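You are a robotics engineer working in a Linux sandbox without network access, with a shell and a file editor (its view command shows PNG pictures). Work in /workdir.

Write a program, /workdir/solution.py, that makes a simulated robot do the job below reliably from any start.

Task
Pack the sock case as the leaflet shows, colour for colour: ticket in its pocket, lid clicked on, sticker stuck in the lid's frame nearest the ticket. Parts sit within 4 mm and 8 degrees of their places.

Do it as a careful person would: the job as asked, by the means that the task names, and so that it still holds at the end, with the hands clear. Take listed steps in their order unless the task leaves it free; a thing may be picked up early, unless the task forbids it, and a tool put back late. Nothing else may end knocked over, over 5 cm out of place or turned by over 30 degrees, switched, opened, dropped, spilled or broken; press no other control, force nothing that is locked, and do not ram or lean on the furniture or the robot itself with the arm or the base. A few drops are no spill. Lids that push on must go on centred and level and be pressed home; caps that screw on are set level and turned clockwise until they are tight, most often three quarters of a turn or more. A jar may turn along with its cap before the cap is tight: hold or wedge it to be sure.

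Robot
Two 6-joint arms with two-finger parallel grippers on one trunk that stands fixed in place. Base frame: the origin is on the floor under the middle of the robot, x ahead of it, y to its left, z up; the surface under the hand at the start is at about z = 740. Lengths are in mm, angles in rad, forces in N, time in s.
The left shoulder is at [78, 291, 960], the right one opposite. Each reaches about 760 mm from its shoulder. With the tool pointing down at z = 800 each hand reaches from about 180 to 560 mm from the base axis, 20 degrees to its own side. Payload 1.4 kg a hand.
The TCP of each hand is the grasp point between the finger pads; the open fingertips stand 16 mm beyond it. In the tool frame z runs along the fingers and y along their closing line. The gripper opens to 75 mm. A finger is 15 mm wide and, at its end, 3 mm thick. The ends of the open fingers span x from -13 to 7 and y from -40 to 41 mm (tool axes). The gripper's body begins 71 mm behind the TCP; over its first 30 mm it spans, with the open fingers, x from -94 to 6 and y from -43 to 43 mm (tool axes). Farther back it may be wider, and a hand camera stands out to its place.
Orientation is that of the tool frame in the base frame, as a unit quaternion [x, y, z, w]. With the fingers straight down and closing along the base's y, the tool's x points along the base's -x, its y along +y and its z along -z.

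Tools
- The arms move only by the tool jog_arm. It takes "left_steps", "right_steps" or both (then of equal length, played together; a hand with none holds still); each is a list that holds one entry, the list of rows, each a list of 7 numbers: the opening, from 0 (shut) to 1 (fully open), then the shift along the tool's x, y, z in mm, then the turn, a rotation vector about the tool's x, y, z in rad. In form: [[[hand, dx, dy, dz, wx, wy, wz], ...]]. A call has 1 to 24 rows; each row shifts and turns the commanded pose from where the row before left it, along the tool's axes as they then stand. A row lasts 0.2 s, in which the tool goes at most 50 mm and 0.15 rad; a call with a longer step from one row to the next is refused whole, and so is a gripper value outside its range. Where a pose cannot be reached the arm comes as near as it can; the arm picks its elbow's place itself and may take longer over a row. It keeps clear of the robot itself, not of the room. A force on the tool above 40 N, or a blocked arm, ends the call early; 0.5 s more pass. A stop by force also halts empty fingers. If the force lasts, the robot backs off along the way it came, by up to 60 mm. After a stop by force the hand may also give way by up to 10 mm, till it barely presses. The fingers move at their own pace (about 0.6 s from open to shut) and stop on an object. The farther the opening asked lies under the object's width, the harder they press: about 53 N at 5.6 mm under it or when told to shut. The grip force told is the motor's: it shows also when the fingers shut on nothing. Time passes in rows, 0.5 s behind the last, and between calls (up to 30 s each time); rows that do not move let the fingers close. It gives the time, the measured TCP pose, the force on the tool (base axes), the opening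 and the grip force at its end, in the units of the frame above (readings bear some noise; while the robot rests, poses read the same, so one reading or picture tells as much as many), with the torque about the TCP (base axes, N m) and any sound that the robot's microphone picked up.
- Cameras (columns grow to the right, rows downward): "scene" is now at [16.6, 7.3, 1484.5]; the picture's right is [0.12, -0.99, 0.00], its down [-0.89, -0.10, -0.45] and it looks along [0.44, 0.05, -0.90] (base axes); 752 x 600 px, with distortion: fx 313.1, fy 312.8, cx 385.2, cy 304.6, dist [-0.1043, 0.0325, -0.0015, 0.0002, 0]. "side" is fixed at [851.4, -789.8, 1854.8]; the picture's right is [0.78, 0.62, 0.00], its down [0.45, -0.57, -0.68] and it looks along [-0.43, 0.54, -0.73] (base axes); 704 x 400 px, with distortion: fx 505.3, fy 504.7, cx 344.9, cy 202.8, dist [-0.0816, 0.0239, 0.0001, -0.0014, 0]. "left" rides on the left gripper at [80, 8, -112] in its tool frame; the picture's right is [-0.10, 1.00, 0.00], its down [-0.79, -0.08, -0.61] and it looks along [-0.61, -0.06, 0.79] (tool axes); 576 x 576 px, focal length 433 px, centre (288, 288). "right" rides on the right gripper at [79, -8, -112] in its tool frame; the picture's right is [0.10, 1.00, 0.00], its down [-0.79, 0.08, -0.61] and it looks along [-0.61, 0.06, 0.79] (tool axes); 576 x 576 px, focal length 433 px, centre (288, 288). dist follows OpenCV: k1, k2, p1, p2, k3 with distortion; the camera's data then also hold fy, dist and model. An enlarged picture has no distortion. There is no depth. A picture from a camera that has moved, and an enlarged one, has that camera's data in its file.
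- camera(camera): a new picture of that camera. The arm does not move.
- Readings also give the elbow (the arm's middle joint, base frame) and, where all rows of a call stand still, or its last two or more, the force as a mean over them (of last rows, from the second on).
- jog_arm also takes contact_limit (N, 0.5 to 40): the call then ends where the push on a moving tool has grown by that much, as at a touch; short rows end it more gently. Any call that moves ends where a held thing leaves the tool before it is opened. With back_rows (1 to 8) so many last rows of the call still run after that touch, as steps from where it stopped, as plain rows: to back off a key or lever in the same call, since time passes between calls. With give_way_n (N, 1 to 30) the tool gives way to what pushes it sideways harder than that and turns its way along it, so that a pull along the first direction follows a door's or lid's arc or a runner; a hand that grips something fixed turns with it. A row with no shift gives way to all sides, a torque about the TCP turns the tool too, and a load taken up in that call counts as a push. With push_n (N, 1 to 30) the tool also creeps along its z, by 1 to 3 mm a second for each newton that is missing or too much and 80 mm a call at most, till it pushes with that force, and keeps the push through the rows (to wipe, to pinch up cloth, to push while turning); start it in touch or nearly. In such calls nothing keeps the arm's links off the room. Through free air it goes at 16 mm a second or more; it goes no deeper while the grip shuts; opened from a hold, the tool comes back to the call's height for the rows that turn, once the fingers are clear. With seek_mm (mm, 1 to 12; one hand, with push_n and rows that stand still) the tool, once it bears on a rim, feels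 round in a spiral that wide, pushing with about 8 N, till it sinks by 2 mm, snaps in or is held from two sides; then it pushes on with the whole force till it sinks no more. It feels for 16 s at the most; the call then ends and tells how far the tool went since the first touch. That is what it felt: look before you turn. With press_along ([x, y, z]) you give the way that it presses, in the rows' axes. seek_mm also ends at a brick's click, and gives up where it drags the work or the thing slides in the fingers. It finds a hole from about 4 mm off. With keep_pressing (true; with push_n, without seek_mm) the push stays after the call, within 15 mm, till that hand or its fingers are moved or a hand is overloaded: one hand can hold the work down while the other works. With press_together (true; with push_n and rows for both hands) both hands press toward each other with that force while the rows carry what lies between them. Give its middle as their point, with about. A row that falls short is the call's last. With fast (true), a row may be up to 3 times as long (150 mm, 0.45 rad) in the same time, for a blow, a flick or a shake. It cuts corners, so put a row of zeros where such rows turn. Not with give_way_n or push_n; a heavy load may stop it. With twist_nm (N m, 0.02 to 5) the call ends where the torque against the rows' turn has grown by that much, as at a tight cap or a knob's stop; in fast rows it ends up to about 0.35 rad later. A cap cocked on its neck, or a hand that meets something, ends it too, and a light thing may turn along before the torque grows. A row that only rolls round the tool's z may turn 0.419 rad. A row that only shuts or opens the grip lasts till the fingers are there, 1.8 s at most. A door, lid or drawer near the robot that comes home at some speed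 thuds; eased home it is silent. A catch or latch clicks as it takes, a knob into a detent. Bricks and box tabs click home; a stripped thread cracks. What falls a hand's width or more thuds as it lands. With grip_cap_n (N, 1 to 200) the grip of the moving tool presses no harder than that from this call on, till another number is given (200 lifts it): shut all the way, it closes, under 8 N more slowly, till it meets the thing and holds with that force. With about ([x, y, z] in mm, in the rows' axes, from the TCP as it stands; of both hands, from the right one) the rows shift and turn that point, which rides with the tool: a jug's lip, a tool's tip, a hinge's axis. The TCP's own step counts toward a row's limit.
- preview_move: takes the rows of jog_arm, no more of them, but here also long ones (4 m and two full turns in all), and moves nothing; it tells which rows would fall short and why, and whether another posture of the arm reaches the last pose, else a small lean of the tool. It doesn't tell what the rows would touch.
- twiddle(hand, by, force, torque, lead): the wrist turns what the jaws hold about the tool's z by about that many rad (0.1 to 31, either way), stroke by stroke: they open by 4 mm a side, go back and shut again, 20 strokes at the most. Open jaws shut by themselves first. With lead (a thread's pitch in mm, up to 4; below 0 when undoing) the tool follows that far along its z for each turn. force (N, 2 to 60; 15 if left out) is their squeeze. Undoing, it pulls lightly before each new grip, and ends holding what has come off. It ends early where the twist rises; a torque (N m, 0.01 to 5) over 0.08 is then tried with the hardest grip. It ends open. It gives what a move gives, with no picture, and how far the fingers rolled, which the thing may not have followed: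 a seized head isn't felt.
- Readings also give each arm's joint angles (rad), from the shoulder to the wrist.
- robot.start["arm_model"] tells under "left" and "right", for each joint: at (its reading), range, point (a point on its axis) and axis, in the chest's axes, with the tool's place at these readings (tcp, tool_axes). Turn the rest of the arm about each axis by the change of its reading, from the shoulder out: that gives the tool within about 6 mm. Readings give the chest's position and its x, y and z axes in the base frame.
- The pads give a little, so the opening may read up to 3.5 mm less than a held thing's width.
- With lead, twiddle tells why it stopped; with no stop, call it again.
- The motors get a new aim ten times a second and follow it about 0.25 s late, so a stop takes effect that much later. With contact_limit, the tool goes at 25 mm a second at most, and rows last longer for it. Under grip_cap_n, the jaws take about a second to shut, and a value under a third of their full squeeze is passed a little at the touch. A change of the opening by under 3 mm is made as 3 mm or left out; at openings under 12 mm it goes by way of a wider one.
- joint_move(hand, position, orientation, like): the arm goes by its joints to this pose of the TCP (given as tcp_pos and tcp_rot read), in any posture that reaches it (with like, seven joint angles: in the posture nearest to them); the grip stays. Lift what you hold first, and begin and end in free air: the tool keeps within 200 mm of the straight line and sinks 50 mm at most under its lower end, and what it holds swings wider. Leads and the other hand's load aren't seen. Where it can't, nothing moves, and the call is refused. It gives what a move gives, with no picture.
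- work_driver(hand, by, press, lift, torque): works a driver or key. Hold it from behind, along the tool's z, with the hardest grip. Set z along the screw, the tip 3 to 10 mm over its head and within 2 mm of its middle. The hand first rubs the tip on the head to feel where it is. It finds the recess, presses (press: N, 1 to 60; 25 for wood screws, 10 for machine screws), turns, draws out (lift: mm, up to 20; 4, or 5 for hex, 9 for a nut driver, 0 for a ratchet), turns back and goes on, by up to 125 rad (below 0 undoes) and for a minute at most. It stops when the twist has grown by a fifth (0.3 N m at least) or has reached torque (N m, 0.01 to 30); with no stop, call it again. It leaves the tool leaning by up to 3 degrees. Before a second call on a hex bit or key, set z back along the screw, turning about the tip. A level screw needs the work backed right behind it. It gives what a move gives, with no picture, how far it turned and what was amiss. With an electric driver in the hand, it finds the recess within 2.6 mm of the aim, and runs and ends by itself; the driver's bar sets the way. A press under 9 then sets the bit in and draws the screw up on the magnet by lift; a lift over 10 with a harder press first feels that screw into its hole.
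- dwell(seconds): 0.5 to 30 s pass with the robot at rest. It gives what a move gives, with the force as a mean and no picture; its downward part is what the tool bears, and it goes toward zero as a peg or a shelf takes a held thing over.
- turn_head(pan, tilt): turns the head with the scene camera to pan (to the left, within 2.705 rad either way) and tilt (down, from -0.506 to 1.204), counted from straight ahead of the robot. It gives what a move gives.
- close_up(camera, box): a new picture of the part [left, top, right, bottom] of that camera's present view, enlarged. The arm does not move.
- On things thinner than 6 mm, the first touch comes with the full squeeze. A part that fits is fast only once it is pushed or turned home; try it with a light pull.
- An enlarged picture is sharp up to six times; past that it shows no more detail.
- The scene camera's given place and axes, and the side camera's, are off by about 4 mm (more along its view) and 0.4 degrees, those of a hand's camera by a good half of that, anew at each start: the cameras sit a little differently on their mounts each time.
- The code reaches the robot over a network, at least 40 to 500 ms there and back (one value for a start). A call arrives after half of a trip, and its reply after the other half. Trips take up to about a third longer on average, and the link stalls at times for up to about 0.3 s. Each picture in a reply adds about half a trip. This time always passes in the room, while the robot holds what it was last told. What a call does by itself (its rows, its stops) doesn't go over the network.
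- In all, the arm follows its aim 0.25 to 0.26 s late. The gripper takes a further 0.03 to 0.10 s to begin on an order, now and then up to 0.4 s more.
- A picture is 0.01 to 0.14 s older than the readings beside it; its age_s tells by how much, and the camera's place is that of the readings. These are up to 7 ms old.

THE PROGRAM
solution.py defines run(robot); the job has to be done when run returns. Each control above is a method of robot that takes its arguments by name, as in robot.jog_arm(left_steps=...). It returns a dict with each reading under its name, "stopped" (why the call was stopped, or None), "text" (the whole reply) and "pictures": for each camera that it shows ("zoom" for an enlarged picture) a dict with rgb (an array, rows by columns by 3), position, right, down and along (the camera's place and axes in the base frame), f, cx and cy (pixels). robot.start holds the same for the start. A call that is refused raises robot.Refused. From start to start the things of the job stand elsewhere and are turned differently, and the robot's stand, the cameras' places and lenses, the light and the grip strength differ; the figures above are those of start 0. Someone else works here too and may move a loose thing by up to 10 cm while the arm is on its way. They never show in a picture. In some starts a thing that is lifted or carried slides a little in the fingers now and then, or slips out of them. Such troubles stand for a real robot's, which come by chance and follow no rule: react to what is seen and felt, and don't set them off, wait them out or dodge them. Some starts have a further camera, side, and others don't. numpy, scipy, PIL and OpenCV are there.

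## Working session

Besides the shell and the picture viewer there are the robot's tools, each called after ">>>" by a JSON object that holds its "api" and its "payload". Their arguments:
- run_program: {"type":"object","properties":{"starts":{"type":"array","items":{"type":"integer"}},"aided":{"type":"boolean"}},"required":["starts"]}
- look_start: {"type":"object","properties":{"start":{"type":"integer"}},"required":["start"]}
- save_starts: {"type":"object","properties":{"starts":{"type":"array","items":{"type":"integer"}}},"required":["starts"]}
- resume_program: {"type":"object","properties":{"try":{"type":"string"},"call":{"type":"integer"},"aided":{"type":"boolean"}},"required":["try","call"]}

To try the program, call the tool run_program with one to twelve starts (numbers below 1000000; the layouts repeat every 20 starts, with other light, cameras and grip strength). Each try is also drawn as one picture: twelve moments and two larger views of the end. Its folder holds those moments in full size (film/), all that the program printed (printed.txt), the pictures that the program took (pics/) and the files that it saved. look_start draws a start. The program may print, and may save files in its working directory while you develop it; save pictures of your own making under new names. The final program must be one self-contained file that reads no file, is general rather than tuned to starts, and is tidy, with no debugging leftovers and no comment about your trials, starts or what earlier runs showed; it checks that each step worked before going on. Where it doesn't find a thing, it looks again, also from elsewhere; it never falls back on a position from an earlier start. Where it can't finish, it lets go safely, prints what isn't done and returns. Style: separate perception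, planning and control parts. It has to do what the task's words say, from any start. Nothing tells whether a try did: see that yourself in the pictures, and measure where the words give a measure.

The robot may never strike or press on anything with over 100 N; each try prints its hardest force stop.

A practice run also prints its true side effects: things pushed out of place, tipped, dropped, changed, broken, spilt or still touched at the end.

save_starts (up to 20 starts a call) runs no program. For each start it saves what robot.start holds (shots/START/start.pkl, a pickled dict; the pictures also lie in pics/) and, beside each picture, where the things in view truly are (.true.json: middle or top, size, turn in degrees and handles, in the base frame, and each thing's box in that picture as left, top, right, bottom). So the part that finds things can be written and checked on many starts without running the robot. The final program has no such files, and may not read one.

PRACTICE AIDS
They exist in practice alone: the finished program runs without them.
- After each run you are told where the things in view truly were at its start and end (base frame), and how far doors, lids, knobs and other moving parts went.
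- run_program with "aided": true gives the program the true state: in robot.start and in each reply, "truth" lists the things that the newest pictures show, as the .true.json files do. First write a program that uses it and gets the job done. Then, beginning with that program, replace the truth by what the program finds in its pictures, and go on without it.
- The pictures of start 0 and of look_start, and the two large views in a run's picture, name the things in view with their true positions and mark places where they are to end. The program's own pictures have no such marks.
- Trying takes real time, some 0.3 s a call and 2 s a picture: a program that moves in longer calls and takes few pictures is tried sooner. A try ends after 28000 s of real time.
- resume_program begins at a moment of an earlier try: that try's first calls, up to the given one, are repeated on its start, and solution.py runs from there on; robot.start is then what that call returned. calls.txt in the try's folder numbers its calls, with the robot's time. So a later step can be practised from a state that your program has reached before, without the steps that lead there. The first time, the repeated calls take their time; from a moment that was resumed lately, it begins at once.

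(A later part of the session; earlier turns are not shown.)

```bash
cd /workdir; cat src/j_bench.py src/k_job.py
```

```text
# =============================================================================================
# The job
# =============================================================================================

TRAVEL_HEIGHT = 900.0


def dump(name, view, *pairs):  #D
    im = view.rgb.copy()  #D
    for shape, T in pairs:  #D
        P, uv, n = project_edges(view, shape.seen_from(view, T), T); ok = view.shows(uv)  #D
        off = edge_offsets(view.feature(shape.feature), uv, n, 3, shape.contrast)  #D
        for u, o, s in zip(uv, off, ok):  #D
            if np.abs(u).max() < 3000: cv2.circle(im, (int((u[0]-.5)*16), int((u[1]-.5)*16)), 12, (0,0,255) if not s else (0,255,0) if abs(o) < 1 else (255,0,0), -1, cv2.LINE_AA, 4)  #D
    dump.n = getattr(dump, "n", 0) + 1  #D
    cv2.imwrite("d%03d_%s.png" % (dump.n, name), im[..., ::-1])  #D
    import pickle; maps, view._maps = view._maps, {}  #D
    pickle.dump((view.__dict__, [T for _, T in pairs]), open("d%03d_%s.pkl" % (dump.n, name), "wb")); view._maps = maps  #D
def xyt(T): return np.round(np.r_[T[:3, 3], rotvec(T[:3, :3]) / DEG], 1)  #D
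def tr(label, load, case):  #D
    things = Arm.truth["things"] if isinstance(Arm.truth, dict) else Arm.truth  #D
    mine = inverse(case @ load.place) @ load.pose; R = load.place[:3, :3]; out = ""  #D
    if things:  #D
        divs = [t for t in things if "divider" in t["name"] and t["centre"][1] > case[1, 3] - 100]  #D
        if len(divs) == 5: tr.case = np.r_[np.mean([t["centre"][:2] for t in divs], 0), MAT]  #D
        t = min(things, key=lambda t: np.linalg.norm(np.array(t["centre"]) - load.pose[:3, 3]))  #D
        if hasattr(tr, "case"): out = (np.array(t["centre"]) - tr.case - load.place[:3, 3] - R @ mine[:3, 3], t["tilt"])  #D
    print("   TR", label, np.round(R @ mine[:3, 3], 1), np.round(R @ rotvec(mine[:3, :3]) / DEG, 1), "truth-belief", out)  #D
def tc(label, T, arm=None, case=None):  #D
    if arm is not None and Arm.truth is not None: arm.robot.camera(camera="scene") if 0 else arm.jog([[arm.opening, 0, 0, 0, 0, 0, 0]])  #D
    things = Arm.truth["things"] if isinstance(Arm.truth, dict) else Arm.truth  #D
    things = [t for t in things or [] if "roll" not in t["name"]]  #D
    if not things: return  #D
    c = apply(T, (0, 0, 21)); t = min(things, key=lambda t: np.linalg.norm(np.array(t["centre"]) - c))  #D
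    if "ticket" in t["name"]: c = apply(T, (0, 0, 33))  #D
    print("   TC", label, "belief", np.round(c, 1), "truth-belief", np.round(np.array(t["centre"]) - c, 1), "tilt", round(np.arccos(min(T[2, 2], 1)) / DEG, 1), t.get("tilt"), "yaw", round(heading(T) / DEG, 1), t.get("turn", t.get("yaw")), "" if case is None else xyt(case))  #D
np.set_printoptions(suppress=True, precision=2, linewidth=170)  #D


class Bench:
    """The robot, what it knows of the things before it, and the looks that keep that true."""

    def __init__(self, robot):
        self.robot = robot
        self.left, self.right = self.arms = [Arm(robot, side) for side in ("left", "right")]
        self.scene = SceneCamera(robot)
        self.case = self.leaflet = self.rack = self.lid = self.block = self.shown = None
        self.racked = LONG_DIVIDERS + SHORT_DIVIDERS
        self.loose, self.packed, self.vacated = [], [], []
        self.mat = None
        self.ticket_in = False
        self.strictness = 1.0

    def park(self, arm):
        side = np.sign(arm.kinematics.base[1])
        place = shift(270, side * 490, 980) @ tool(side * 45 * DEG)
        if np.abs(difference(arm.pose, place)[:3]).max() > 40:
            arm.travel(place, TRAVEL_HEIGHT + 40 * arm.holds())
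            arm.restate(arm.kinematics.solve(arm.command))

    def stand_back(self):
        for arm in self.arms:
            try:
                self.park(arm)
            except Trouble:
                arm.come_free()
                self.park(arm)

    def open_hands(self):
        for arm in self.arms:
            if arm.holds():
                arm.grip(arm.gap + 14)

    def obstacles(self, handled=None):
        """What the hands keep clear of; the fingers may go to the handled roll."""
        things = [Obstacle(self.case, CASE_FLANGE, CASE_RIM, hollow=True),
                  Obstacle(self.leaflet, (100, 280), 350)]
        things += [roll_obstacle(self.case @ cell) for cell in self.packed]
        things += [roll_obstacle(roll.T, roll is handled) for roll in self.loose]
        if self.rack is not None:
            things.append(Obstacle(self.rack, (RACK_HALF[0], 114), 46, hollow=True))
        if self.lid is not None:
            things += [Obstacle(self.lid, LID_HALF, LID_TOP, hollow=True),
                       Obstacle(self.lid, HANDLE_HALF, LID_TOP + HANDLE_HEIGHT, hollow=True)]
        if self.block is not None:
            things.append(Obstacle(self.block @ shift(-4, 14), (34, 59), BLOCK_TOP, hollow=True))
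        if self.ticket_in:
            things.append(Obstacle(self.case @ POCKET, (1, TICKET.length / 2), TICKET.height))
        return things

    def hand_views(self, target, distance=330.0):
        """Each hand that is free and can look at a place, with its picture of it."""
        for arm in self.arms:
            toward = np.arctan2(*(target - arm.kinematics.base)[1::-1])
            T = plan_view(arm, target, toward, distance, [] if self.case is None else self.obstacles())
            if T is not None and not arm.holds():
                arm.travel(T, TRAVEL_HEIGHT)
                view = arm.look()
                self.park(arm)
                yield arm, view

    def find(self, what, shape, last, region, half, shares, mark=None, doubt=spread(4, 4, yaw=3)):
        """Finds a thing where it was last seen, else by its mark round the region, also by hand.

        shares are the parts of its edges that make a find sure, and that are enough at a pinch.
        """
        def inspect(view, T):
            fit = locate(view, shape, T, doubt, draws=2500, keep=6)
            print("  find", what, xyt(fit.T), round(fit.share, 2))  #D
            dump(what, view, (shape, fit.T))  #D
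            return fit, view

        def finds():
            if last is not None:
                yield inspect(self.scene.look(last, np.add(half, 25)), last)
            wide, root = self.scene.look(region, np.add(half, (200, 260))), spread(75, 90, yaw=11)
            for _, view in itertools.chain([(None, wide)], self.hand_views(region[:3, 3])):
                for x in search(view, mark or shape, region, root, draws=40000, first=9, keep=3):
                    T = displaced(region, root @ x)
                    yield inspect(self.scene.look(T, np.add(half, 25)), T)
                    if view is not wide:
                        yield inspect(view, T)
                if best[0].share >= shares[1]:
                    return

        best, region = None, region if last is None else last
        for find in finds():
            if best is None or find[0].share > best[0].share:
                best = find
            if best[0].share >= shares[0]:
                break
        if best[0].share < shares[1]:
            raise Trouble(f"the {what} isn't found")
        self.shown = best[1]
        return best[0].T

    def find_case(self):
        """Finds the case; the first time, it also tells the scene camera's error."""
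        first = self.case is None
        doubt = spread(4, 4, 6, 0.5, 0.5, 3) if first else spread(4, 4, yaw=3)
        seen = self.find("case", CASE, self.case, level(480, 0, MAT), (112, 125), (0.72, 0.45), doubt=doubt)
        if first:
            seen, self.scene.correction = corrected_eye(self.shown, seen)
            self.shown.T = self.scene.correction @ self.shown.T
            self.leaflet = seen @ shift(130, -200, TABLE - MAT) @ turn(Y * 25 * DEG) @ shift(100)
            self.mat, self.scene.white = seen, case_white(self.shown, seen)
        self.case = seen

    def find_rack(self):
        self.rack = self.find("rack", rack_shape(self.racked), self.rack, self.case @ shift(-150, -280),
                              (80, 115), (0.66, 0.4), doubt=spread(14, 6, yaw=3))

    def find_lid(self):
        self.lid = self.find("lid", LID, self.lid, self.case @ shift(0, -280), LID_HALF, (0.85, 0.6), HANDLE)

    def find_block(self):
        self.block = self.find("sticker's block", BLOCK, self.block, self.case @ shift(-150), (45, 75),
                               (0.68, 0.35))

    def roll_views(self):
        """Pictures of where the rolls wait, from the head and then from the hands."""
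        yield self.scene.look(self.mat @ shift(-50, 230), (280, 330))
        for _, view in self.hand_views(apply(self.mat, (-20, 260, 40)), 400.0):
            yield view

    def find_rolls(self, wanted=None):
        """Finds the rolls that stand outside the cells; for a wanted colour it looks farther."""
        self.loose = []
        tops = self.mat @ shift(-50, 200, ROLL_HALF + GROOVE_TOP)
        for view in self.roll_views():
            spirals = [(*spiral, sense) for sense in (1, -1)
                       for spiral in find_spirals(view, tops, (330, 420), sense)]
            for strength, top, sense in sorted(spirals, key=lambda spiral: -spiral[0]):
                known = [roll.T for roll in self.loose] + [self.case @ cell for cell in self.packed]
                roll = Roll(roll_colour(view, top), top @ shift(z=-GROOVE_TOP), sense)
                if all(np.linalg.norm((T - top)[:2, 3]) > 30 for T in known) and stands(view, roll, strength):
                    self.loose.append(roll)
            print("  rolls", [(r.colour[:3], *np.round(r.T[:2, 3]).astype(int).tolist()) + ("down",) * (r.sense < 0) for r in self.loose])  #D
            if wanted is None or self.standing(wanted):
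                return

    def standing(self, colour):
        return [roll for roll in self.loose if roll.colour == colour]

    def ground(self, point):
        """The height of what a loose roll rests on: the dividers, the mat or the table beyond it."""
        if (np.abs(apply(inverse(self.case), point)[:2]) < CASE_INNER).all():
            return MAT + CASE_FLOOR + LONG_DIVIDERS[0].height
        return MAT if apply(inverse(self.mat), point)[0] < MAT_EDGE else TABLE

    def find_lying_roll(self, colour, laid=None):
        """The pose of a roll that lies on its side; laid is how it was last put down."""
        for view in self.roll_views():
            for roll in self.loose:
                view.cover(roll_outline(roll.T), 2)
            found = find_lying(view, self.mat @ shift(-50, 200, 20), (330, 420), colour, self.ground)
            fit, T = max(found, key=lambda roll: roll[0], default=(0, None))
            print("  lying", fit, T is not None and xyt(T)[:3])  #D
            if fit > 0.72 * self.strictness ** 0.5:
                near = self.scene.look(pose(p=T[:3, 3] - 30 * Z), (70, 70))
                T = refine_lying(near, T, 4)[1]
                print("  top", top_evidence(near, T), top_evidence(view, T)); dump("lying", near)  #D
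                evidence = top_evidence(near, T) + top_evidence(view, T)
                if laid is not None:
                    evidence += 0.2 * laid[:3, 2] @ T[:3, 2]
                return T if evidence > 0 else T @ turn(X * np.pi)
        raise Trouble(f"no {colour} roll is found")

    def free_spots(self):
        """The clearest places on that part of the mat where rolls stand or have stood."""
        stood = np.array(self.vacated + [roll.T[:2, 3] for roll in self.loose])
        ground = cv2.convexHull(stood.astype(np.float32))
        spots = lattice(*(np.arange(low, high, 8.0) for low, high in zip(stood.min(0), stood.max(0))), (MAT + 20,))
        spots = spots[[cv2.pointPolygonTest(ground, tuple(spot[:2]), False) >= 0 for spot in spots]]
        clear = np.min([thing.distance(spots) for thing in self.obstacles()], 0)
        order = np.argsort(np.linalg.norm(spots[:, :2] - stood.mean(0), axis=1) / 10 - np.minimum(clear, 90))
        return distinct(spots[order][clear[order] > 40, :2], np.eye(2), 45, 8)

    def sight(self, arm, view, shape, T, root, what, least, **options):
        """Finds a thing in a hand's picture, near where it is expected; root is that pose's doubt."""
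        fit = locate(view, shape, T, combined(arm.doubt(T[:3, 3]), root), **options)
        print("   sight", what, round(fit.share, 2), fit.count, xyt(inverse(T) @ fit.T))  #D
        dump(what, view, (shape, fit.T))  #D
        if fit.share < least * self.strictness:
            raise Trouble(f"the {arm.side} hand's camera doesn't show the {what} where it should be")
        return fit

    def sight_case(self, arm, view, covered=(), least=0.5, doubt=1.0):
        """The case's pose as a hand's camera shows it, but for the bodies that cover it."""
        for points in list(covered) + [roll_outline(self.case @ cell) for cell in self.packed] + [
                roll_outline(roll.T) for roll in self.loose]:
            view.cover(points)
        root = doubt * spread(1, 1, yaw=0.5)
        return self.sight(arm, view, CASE, self.case, root, "case", least, draws=2500).T

    def sight_rack(self, arm, view):
        """The rack's pose as a hand's camera shows it; its long edges would hide a shift along them."""
        shape = rack_shape(self.racked)
        fit = self.sight(arm, view, shape, self.rack, spread(2, 2, yaw=1), "rack", 0.35)
        other = locate(view, shape, fit.T, spread(1, 40, 1, yaw=2, axes=fit.T))
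        if other.score > fit.score + 20 and np.linalg.norm((other.T - fit.T)[:3, 3]) > 10:
            raise Trouble("the rack has been moved")
        return fit.T

    def sight_roll(self, arm, view, roll):
        """A standing roll's pose as a hand's camera shows it: by its spiral, and then by its outline."""
        top, root = roll.T @ shift(z=GROOVE_TOP), spread(2, 2, 1, yaw=4)
        tops = find_spirals(view, top, (10, 10), roll.sense, 0.45)
        if not tops:
            return self.sight(arm, view, roll_shape(view, roll.T, roll.sense), roll.T, root,
                              f"{roll.colour} roll", 0.45).T
        T, root = sighted(view, roll.T, combined(arm.doubt(top[:3, 3]), root), top[:3, 3], tops[0][1][:3, 3])
        fit = locate(view, roll_shape(view, T, roll.sense), T, root, draws=1500, first=8)
        print("   sight", roll.colour, "roll", round(fit.share, 2), round(tops[0][0], 2), (T - roll.T)[:3, 3], (fit.T - roll.T)[:3, 3])  #D
        dump(roll.colour + " roll", view, (roll_shape(view, T, roll.sense), fit.T))  #D
        return fit.T if fit.share > 0.4 else T

    def sight_lid(self, arm, least=0.55):
        return self.sight(arm, arm.look(), LID, self.lid, spread(2, 2, 1, yaw=0.5), "lid", least).T

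    def calibrate(self, arm):
        """Learns the arm's errors from views of the case, and its camera's from its fingers."""
        centre = apply(self.case, (0, 0, 30))
        toward = np.arctan2(*(centre - arm.kinematics.base)[1::-1])
        square = heading(self.case)
        across = square - np.sign(arm.kinematics.base[1]) * np.pi / 2
        sights = []
        for yaw, distance in ((toward, 330), (square, 280), (across, 300), (toward, 240)):
            T = plan_view(arm, centre, yaw, distance, self.obstacles())
            if T is None:
                continue
            arm.travel(T, TRAVEL_HEIGHT)
            view = arm.look()
            fit = locate(view, CASE, self.case, arm.doubt(self.case[:3, 3]),
                         draws=4000 if sights else 20000, first=14 if sights else 25, keep=6)
            print("  cal", xyt(T)[:3], round(fit.share, 2), fit.count, np.round(difference(self.case, fit.T) * [1, 1, 1, 57, 57, 57], 1))  #D
            dump("cal", view, (CASE, fit.T))  #D
            if fit.share < 0.5:
                continue
            eye, arm.white = self.case @ inverse(fit.T) @ view.T, case_white(view, fit.T)
            B = carry(arm.pose[:3, 3] - fit.T[:3, 3])
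            sights.append((arm.q, eye, 4 * B @ fit.cov @ B.T, view))
            arm.calibration.learn(arm.q, eye @ inverse(arm.mount), sights[-1][2])
        if len(sights) < 2:
            raise Trouble(f"the {arm.side} hand's camera doesn't show the case")
        for *_, view in sights:
            view.T, view.mask = arm.given_mount, np.zeros_like(view.mask)
        fingers = refine([sight[3] for sight in sights], finger_shape(arm.gap), np.eye(4),
                         spread(3, 3, 3), reaches=(16, 12, 8, 5, 3, 2, 2))
        print("  fingers", xyt(fingers.T)[:3], round(fingers.share, 2))  #D
        arm.mount = inverse(fingers.T) @ arm.given_mount
        arm.calibration = Calibration(arm.kinematics)
        for q, eye, cov, _ in sights:
            arm.calibration.learn(q, eye @ inverse(arm.mount), cov)
        print("  offsets", arm.calibration.offsets / DEG)  #D




class Load:
    """A thing in a hand: its pose there, its place in the case's frame, and where it was taken."""

    def __init__(self, arm, held, place, widths):
        self.arm, self.held, self.place, self.thinnest = arm, held, place, widths[0]
        self.as_taken, self.source = held, arm.pose
        self.unseen = 0

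    @property
    def pose(self):
        return self.arm.pose @ self.held

    def kept(self):
        """Paper is too thin to be felt; it counts as lost when it has twice not been seen."""
        return self.arm.holds() and self.arm.gap >= self.thinnest and (self.thinnest > 0 or self.unseen < 2)

    def hand(self, T):
        """The hand's pose that brings the thing to T."""
        return T @ inverse(self.held)

    def check(self, view, shape, what, slip, least=0.5):
        """Measures anew where the thing lies in the hand; slip is its doubt in the hand's axes.

        It may have slid farther between the pads, but only a slide across the line of sight shows.
        """
        if not self.kept():
            raise Trouble(f"the {what} has slipped out of the {self.arm.side} hand")
        hand = self.arm.pose
        T = hand @ self.as_taken
        across = np.cross(hand[:3, 1], T[:3, 3] - view.eye)
        root = spread(*slip, axes=hand)
        wide = combined(root, spread(pitch=3 * slip[4], axes=hand), np.c_[np.r_[7 * unit(across), 0, 0, 0]])
        fit, slid = (locate(view, shape, T, carry((T - hand)[:3, 3]) @ doubt, draws=2500, first=10)
                     for doubt in (root, wide))
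        print("   held", round(fit.share, 2), round(fit.score), xyt(inverse(T) @ fit.T), "|", round(slid.share, 2), round(slid.score), xyt(inverse(T) @ slid.T))  #D
        if slid.score > fit.score + 7:
            fit = slid
        dump("held", view, (shape, fit.T))  #D
        if fit.share < least:
            self.unseen += 1
            raise Trouble(f"the {what} isn't seen in the {self.arm.side} hand")
        self.held = inverse(hand) @ fit.T

    def check_pivot(self, view, shape):
        """Measures by how much a card has turned in its own plane, about the pads."""
        T, pads = self.pose, apply(self.arm.pose, 8 * Z)
        root = carry(T[:3, 3] - pads) @ spread(0.2, 0.2, 0.2, 3, 0.1, 0.1, T)
        fit = locate(view, shape, T, root, draws=500, first=8)
        turned = inverse(T) @ fit.T
        print("   pivot", round(fit.share, 2), fit.count, xyt(turned)[3])  #D
        if fit.share > 0.6 and abs(rotvec(turned[:3, :3])[0]) > 0.8 * DEG:
            self.held, self.as_taken = self.held @ turned, self.as_taken @ turned

    def put_back(self):
        self.arm.travel(raised(self.source, 45), TRAVEL_HEIGHT + 30)
        self.arm.move(raised(self.source, 2), step=5, free=False)
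        self.arm.grip(self.arm.gap + 14)
        self.arm.move(raised(self.source, 45), step=10, free=False)


def feasible(move, what):
    print("  plan", what, move.arm.side, round(move.merit, 2), "pitch", round(np.arccos(-move.pick[2, 2]) / DEG))  #D
    if move.merit <= -0.1:
        raise Trouble(f"no hand can move the {what}")
    return move


def close_on(arm, T, axes, widths, what, force=200.0, within=(0.8, 2, 1.5, 1.5, 0.7, 0.6)):
    """Lowers the open hand to a grasp and shuts it; returns where it stood just before."""
    opened = arm.opening * arm.FULL_GAP
    arm.move(raised(T, 22), step=10)
    arm.settle(raised(T, 22), 2 * np.array(within), axes=axes, tries=4)
    arm.move(T, step=8)
    if (arm.pose - T)[2, 3] < 7:
        arm.settle(T, within, axes=axes, tries=7)
    if np.linalg.norm(difference(arm.pose, T)[:3]) > 5:
        arm.failures.append(T)
        raise Trouble(f"the fingers don't get round the {what}")
    before = arm.pose
    arm.grip(0, force)
    print("   gap", arm.gap, xyt(inverse(T) @ arm.pose))  #D
    if not widths[0] < arm.gap < widths[1]:
        arm.grip(opened)
        raise Trouble(f"the fingers missed the {what}")
    return before


def pinched(hand, T, grasp):
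    """The pose in the hand of a thing at T, which the shutting fingers centre and square up."""
    off = difference(grasp, inverse(T) @ hand)
    return inverse(displaced(grasp, off * (0, 1, 1, 1, 0, 0)))


class Preparation:
    """Finds the things, learns the arms' errors, and slides within reach what lies beyond it."""

    name = "the things found and within reach"

    def __init__(self, bench):
        self.bench, self.calibrated = bench, []
        self.goals = None

    def take(self):
        bench = self.bench
        bench.find_case()
        bench.find_rack()
        bench.find_lid()
        bench.find_block()
        bench.find_rolls()
        for arm in bench.arms:
            if arm not in self.calibrated:
                bench.calibrate(arm)
                self.calibrated.append(arm)
                bench.park(arm)
        if self.goals is None:
            self.goals = plan_room(bench.arms, bench.case, bench.lid, bench.rack, bench.block,
                                   bench.obstacles())
        while self.goals:
            what, goal = self.goals[0]
            off = {"case": self.slide_case, "lid": self.slide_lid, "rack": self.slide_rack}[what](goal)
            if np.linalg.norm(off[:2, 3]) > 8:
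                raise Trouble(f"the {what} hasn't slid all the way")
            self.goals.pop(0)

    def slide(self, move, sight, T, gap, widths, lift, what):
        """Slides a thing at T over the mat."""
        arm = feasible(move, what).arm
        arm.grip(gap)
        arm.travel(raised(move.pick, 45), TRAVEL_HEIGHT)
        seen = sight(arm) @ inverse(T)
        close_on(arm, seen @ move.pick, np.eye(4), widths, what, within=(1.5, 1.5, 1.5, 2, 2, 2))
        try:
            arm.drag(seen @ move.place, lift)
            print("   slid", xyt(inverse(seen @ move.place) @ arm.pose))  #D
        finally:
            arm.grip(gap)
        arm.move(raised(arm.pose, 30), step=10, free=False)
        self.bench.park(arm)

    def slide_case(self, goal):
        bench = self.bench
        self.slide(plan_case_slide(bench.arms, bench.case, goal, bench.obstacles()),
                   lambda arm: bench.sight_case(arm, arm.look()), bench.case, RIM_GAP, (0.5, 6), 1.5, "case")
        bench.case = goal
        bench.find_case()
        return bench.case - goal

    def slide_lid(self, goal):
        bench = self.bench
        self.slide(plan_lid(bench.arms, bench.lid, [goal], (40, 40), bench.obstacles()),
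                   bench.sight_lid, bench.lid, HANDLE_GAP, HANDLE_WIDTHS, 3.0, "lid")
        bench.lid = goal
        bench.find_lid()
        return bench.lid - goal

    def slide_rack(self, goal):
        bench = self.bench
        self.slide(plan_rack_slide(bench.arms, bench.rack, bench.racked[1], goal, bench.obstacles()),
                   lambda arm: bench.sight_rack(arm, arm.look()), bench.rack, CARD_GAP, DIVIDER_WIDTHS, 4.5, "rack")
        bench.rack = goal
        bench.find_rack()
        return bench.rack - goal

    def done(self):
        return self.goals == []
```

```bash
cd /workdir; cat src/o_run.py src/l_cards.py
```

```text
def leaflet_steps(bench):
    """The steps in the leaflet's order; its rows of rolls run from the back, each from the left."""
    rows = (("teal", "white", "white", "teal"), ("red", "yellow", "red", "yellow"),
            ("black", "black", "blue", "blue"))
    steps = [Preparation(bench)]
    steps += [DividerStep(bench, card, level(x, 0, CASE_FLOOR), 38)
              for card, x in zip(LONG_DIVIDERS, (29, -29))]
    steps += [DividerStep(bench, card, level(0, y, CASE_FLOOR, np.pi / 2), 27)
              for card, y in zip(SHORT_DIVIDERS, (58, 0, -58))]
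    cells = [(colour, shift(x, y, CASE_FLOOR + ROLL_HALF))
             for x, row in zip((58, 0, -58), rows) for y, colour in zip((87, 29, -29, -87), row)]
    return steps + [RollsStep(bench, cells), TicketStep(bench), LidStep(bench), StickerStep(bench)]


def perform(bench, step, attempts=10):
    """Takes, puts and looks till the step is seen to be done; after trouble it looks afresh."""
    load, troubles = None, 0
    for _ in range(attempts):
        bench.strictness = 1.0 if troubles < 2 else 0.65
        try:
            if load is not None and load.kept():
                bench.stand_back()
                bench.find_case()
            else:
                bench.open_hands()
                bench.stand_back()
                load = step.take()
            if load is not None:
                step.put(load)
            bench.stand_back()
            if step.done():
                return True
        except (Trouble, bench.robot.Refused) as trouble:
            print(f"Working on {step.name}: {trouble}")
            troubles += 1
    try:
        if load is not None and load.kept():
            load.put_back()
        bench.stand_back()
    except (Trouble, bench.robot.Refused) as trouble:
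        print(f"Clearing the hands: {trouble}")
    return False


def run(robot):
    bench = Bench(robot)
    steps = leaflet_steps(bench)
    import pickle; pickle.dump(robot.start, open("start.pkl", "wb"))  #D
    for index, step in enumerate(steps):
        label = index + 12 * (index > 6)  #D
        if ONLY and label not in ONLY: continue  #D
        print("==", label, step.name, max(a.time for a in bench.arms))  #D
        keep(bench, steps[6], label)  #D
        if not perform(bench, step, 4 if isinstance(step, RollsStep) else 10):
            print("Not done:", "; ".join(step.name for step in steps[index:]))
            return
    print("The case is packed.")


ONLY = None  #D
def keep(bench, rolls, index):  #D
    import pickle  #D
    skip = ("robot", "kinematics", "calibration", "trail")  #D
    arms = [({k: v for k, v in a.__dict__.items() if k not in skip}, {k: v for k, v in a.calibration.__dict__.items() if k not in skip}, a.trail.__dict__) for a in bench.arms]  #D
    state = {k: v for k, v in bench.__dict__.items() if k not in ("robot", "left", "right", "arms", "scene", "racked", "loose", "shown")}  #D
    state["rolls"] = [(s.released and (s.released[0].side, *s.released[1:]), s.sense, s.tolerance) for s in rolls.cells]  #D
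    state["drift"], state["white"] = rolls.drift, bench.scene.white  #D
    pickle.dump((arms, state, bench.scene.correction, [c.slot for c in bench.racked], max(a.time for a in bench.arms)), open("state%02d.pkl" % index, "wb"))  #D
class CardStep:
    """A card goes from the rack into a narrow place, its near corner first."""

    WIDTHS = DIVIDER_WIDTHS
    seat_doubt, tolerance = (1, 1, 3, 1.5, 0.5, 0.5), 12.0

    def __init__(self, bench, card, places, mouth, play):
        self.bench, self.card, self.places, self.mouth, self.play = bench, card, places, mouth, play
        self.name = f"the {card.name} in its place"
        self.released = False
        self.amiss = None

    def take(self):
        bench, card = self.bench, self.card
        if self.released and self.done():
            return None
        bench.find_case()
        if self.amiss is None:
            bench.find_rack()
        source = bench.rack @ card.in_rack if self.amiss is None else bench.case @ self.amiss
        move = feasible(plan_card(bench.arms, card, source, [bench.case @ T for T in self.places],
                                  bench.obstacles()), card.name)
        arm, grasp = move.arm, inverse(source) @ move.pick
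        arm.grip(CARD_GAP)
        arm.travel(raised(move.pick, 50), TRAVEL_HEIGHT)
        source = self.sight(arm, arm.look())
        tc("source", source)  #D
        hand = close_on(arm, source @ grasp, source, self.WIDTHS, card.name)
        bench.racked = [other for other in bench.racked if other is not card]
        self.released = False
        load = Load(arm, pinched(hand, source, grasp), inverse(bench.case) @ move.place @ inverse(grasp),
                    self.WIDTHS)
        arm.move(raised(arm.pose, 35), step=8, free=False)
        tc("lifted", load.pose, arm)  #D
        return load

    def sight(self, arm, view):
        """The card's pose, in the rack or where it stands amiss, as a hand's camera shows it."""
        bench, card = self.bench, self.card
        if self.amiss is None:
            shape, T = card.racked, bench.sight_rack(arm, view) @ card.in_rack
        else:
            shape, T = card.top, bench.sight_case(arm, view, least=0.45) @ self.amiss
        root = spread(1, 1, 0.5, 0.3, 0.5, 0.4, T) * (1 if self.amiss is None else 2)
        fit = locate(view, shape, T, root, draws=1500, first=8)
        print("   racked", round(fit.share, 2), fit.count, xyt(inverse(T) @ fit.T))  #D
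        dump("racked", view, (shape, fit.T))  #D
        if fit.share < 0.33 * bench.strictness:
            raise Trouble(f"the {card.name} isn't seen where it should stand")
        return fit.T

    def corner(self, load):
        """The card's near lower corner."""
        return shift(y=np.sign(inverse(load.held)[1, 3]) * self.card.length / 2)

    def aim(self, load, case, gap, height, tilt=0.0, side=0.0, swing=0.0):
        """The hand's pose with the card's near lower corner that far from its end of the place.

        The far end is higher by tilt and to the side by swing.
        """
        corner, length = self.corner(load), self.card.length
        end = np.sign(corner[1, 3])
        return load.hand(case @ load.place @ shift(side, end * (self.play - gap), height) @ corner
                         @ turn(end * np.array([-tilt, 0, swing]) / length) @ inverse(corner))

    def where(self, load, case):
        """The gap and the height of the card's near lower corner."""
        corner = self.corner(load)
        _, along, height = (inverse(case @ load.place @ corner) @ load.pose @ corner)[:3, 3]
        print("   at", np.round([_, self.play - along * np.sign(corner[1, 3]), height], 1), xyt(inverse(case @ load.place) @ load.pose)[3:], load.arm.force)  #D
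        return self.play - along * np.sign(corner[1, 3]), height

    def sight_case(self, load, view, doubt=1.0):
        return self.bench.sight_case(load.arm, view, [apply(load.pose, self.card.corners())], doubt=doubt)

    def steady(self, load, case, T, within, tries=8):
        return load.arm.settle(T, within, (load.held @ self.corner(load))[:3, 3], case @ load.place, tries)

    def seat(self, load, case, gap):
        """Pushes the card home and lets go, unless it is held up."""
        arm = load.arm
        arm.move(self.aim(load, case, gap, -7), step=5, free=False)
        if self.where(load, case)[1] > 10:
            return False
        tc("seated", load.pose, arm)  #D
        arm.relax()
        arm.grip(CARD_GAP)
        self.released = True
        arm.move(raised(arm.pose, 30), step=10, free=False)
        return True

    def tipped(self, seat):
        """Poses, with their doubt, in which a card may stand askew."""
        return []

    def done(self):
        """Looks whether the card is down; if it stands amiss, notes how."""
        bench, card = self.bench, self.card
        if not self.released:
            return False
        bench.find_case()
        seat = bench.case @ self.places[0]
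        guesses = [(seat, spread(*self.seat_doubt, seat))] + self.tipped(seat)
        fits = [locate(bench.shown, card.top, T, root, draws=2500, first=8) for T, root in guesses]
        fit = max(fits, key=lambda fit: fit.score)
        off = np.linalg.norm(apply(inverse(seat) @ fit.T, card.corners()) - card.corners(), axis=1).max()
        print("  seated", round(fit.share, 2), xyt(inverse(seat) @ fit.T), round(off, 1), [round(f.score) for f in fits])  #D
        dump("seated", bench.shown, (card.top, fit.T))  #D
        if fit.share < 0.35 * bench.strictness:
            raise Trouble(f"the {card.name} isn't seen in the case")
        self.amiss = inverse(bench.case) @ fit.T if off > self.tolerance else None
        return self.amiss is None


class DividerStep(CardStep):
    """The near corner goes under the rim and up to the wall; then the far end clears its wall."""

    TILT = 22.0

    def __init__(self, bench, card, place, gate):
        self.between_guides = abs(place[0, 0]) > 0.5
        span = CASE_INNER[1] if self.between_guides else CASE_INNER[0]
        super().__init__(bench, card, either_way(place), CASE_RIM - CASE_FLOOR, span - card.length / 2)
        self.gate = gate
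        if self.between_guides:
            self.seat_doubt, self.tolerance = (2.5, 1, 0.3, 0.1, 0.5, 1), 4.2

    def tipped(self, seat):
        """A divider that covers the rim at one end stands on the floor with the other."""
        half, guesses = self.card.length / 2, []
        for end in (-1, 1):
            if card_on_rim(self.bench.shown, seat @ shift(0, -end * (half + self.play + 1.4), self.mouth)):
                foot = seat @ shift(y=end * (half - 10))
                T = foot @ turn(-X * end * np.arcsin(self.mouth / (2 * half - 10))) @ shift(y=-end * half)
                guesses.append((T, carry((T - foot)[:3, 3]) @ spread(4, 8, 0.3, 0.6, 1, 1.5, seat)))
        return guesses

    def heights(self, load, case):
        """How high over the floor the near and the far lower corner are."""
        self.where(load, case)  #D
        corner = self.corner(load)[:3, 3]
        return apply(inverse(case @ load.place) @ load.pose, [corner, -corner])[:, 2]

    def look(self, load):
        """Looks how the card now lies in the hand, and returns the case's pose."""
        view = load.arm.look()
        load.check_pivot(view, self.card.top)
        return self.sight_case(load, view, 2.0)

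    def put(self, load):
        bench, arm = self.bench, load.arm
        arm.travel(self.aim(load, bench.case, 4, self.mouth + 16, self.TILT), TRAVEL_HEIGHT + 15)
        view = arm.look()
        load.check(view, self.card.held, self.card.name, (2, 0.5, 1.2, 0.5, 0.9, 0.12), 0.3)
        case = self.sight_case(load, view)
        tc("hover", load.pose, arm, case)  #D
        for push, depth in ((4, 7), (6, 5), (8, 9)):
            self.enter(load, case, push, depth)
            case = self.look(load)
            if self.heights(load, case).max() < self.mouth - 2 and self.lower(load, case):
                return
            arm.move(self.aim(load, case, 1, self.mouth + 2, self.TILT), step=4, free=False)
            case = self.look(load)
        raise Trouble(f"the {self.card.name} doesn't go down")

    def enter(self, load, case, push, depth):
        """Pushes the near corner against its wall and, still pushing, takes the far end under the rim."""
        arm, mouth = load.arm, self.mouth
        over, inside = (self.aim(load, case, 4, height, self.TILT) for height in (mouth + 5, mouth - depth))
        arm.move(over, step=5, free=False)
        self.steady(load, case, over, (0.8, 1, 1.5, 0.7, 0.7, 0.3))
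        arm.move(inside, step=4, free=False)
        self.steady(load, case, inside, (1, 2, 3, 1.5, 1.5, 0.4), 3)
        self.where(load, case)  #D
        arm.move(self.aim(load, case, -push, mouth - depth, self.TILT), step=3, free=False)
        self.where(load, case)  #D
        ends = np.full(2, mouth - 9.0)
        for _ in range(3):
            arm.move(self.aim(load, case, 0.5 - push, ends[0], ends[1] - ends[0]), step=3, free=False)
            high = self.heights(load, case) - (mouth - 9)
            if high.max() < 4:
                break
            ends -= 0.7 * high

    def lower(self, load, case):
        """Sweeps the card sideways till both ends have found their slots, and seats it."""
        arm, gate = load.arm, self.gate
        gap = min(self.where(load, case)[0], 1.5) + 0.4 * (not self.between_guides)
        for sweep, start in ((1.5, 0), (3.0, 7), (4.5, 0)):
            level_over = self.aim(load, case, gap, gate - start)
            arm.move(level_over, step=4, free=False)
            if not start:
                self.steady(load, case, level_over, (0.7, 3, 5, 1, 1, 0.25), 5)
            arm.move(*[self.aim(load, case, gap - 0.7, gate - max(4 + 2 * k, start),
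                                **{"swing": 1.5 * side} if self.between_guides else {"side": side})
                       for k, side in enumerate(sweep * np.array([0, 1, -1, 1, -1, 0]))], step=2, free=False)
            case = self.look(load)
            near, far = self.heights(load, case)
            if far > self.mouth - 4:
                return False
            if near < gate - 7 and far < gate - 3 and self.seat(load, case, gap):
                return True
        return False


class TicketStep(CardStep):
    """The ticket is measured in the hand over the bare mat, where it shows best."""

    TILT, WIDTHS = 12.0, PAPER_WIDTHS

    def __init__(self, bench):
        super().__init__(bench, TICKET, [POCKET], POCKET_TOP - POCKET[2, 3], SLOT_HALF - TICKET.length / 2)

    def put(self, load):
        bench, arm, mouth = self.bench, load.arm, self.mouth
        over = self.aim(load, bench.case, 7, mouth + 18, self.TILT)
        beside = bench.case @ shift(-32, 70 * np.sign(arm.kinematics.base[1]), 25) @ inverse(bench.case)
        arm.travel(beside @ over, TRAVEL_HEIGHT + 15)
        load.check(arm.look(), TICKET.held, "ticket", (1.5, 0.4, 1.2, 0.6, 1, 0.5), 0.35)
        tc("beside", load.pose, arm)  #D
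        arm.move(raised(over, 25), over, step=10)
        case = self.sight_case(load, arm.look())
        tc("hover", load.pose, arm, case)  #D

        def aim(*where, **options):
            return self.aim(load, case, *where, **options)

        for sweep in (1.0, 2.2, 3.5):
            arm.move(aim(7, mouth + 5, self.TILT), step=4, free=False)
            self.steady(load, case, aim(7, mouth + 5, self.TILT), (0.5, 1.5, 1.5, 1, 1, 0.6))
            arm.move(*[aim(7, mouth + 1 - 1.7 * k, self.TILT, side=sweep * side)
                       for k, side in enumerate((0, 1, -1, 1, -1, 0))], step=2, free=False)
            self.where(load, case)  #D
            arm.move(aim(-2.5, mouth - 8, self.TILT), aim(-2, mouth - 9), aim(-1, mouth - 15), step=3, free=False)
            gap, height = self.where(load, case)
            if height < mouth - 7 and self.seat(load, case, gap + 0.5):
                bench.ticket_in = True
                return
        raise Trouble("the ticket doesn't go into its pocket")
```

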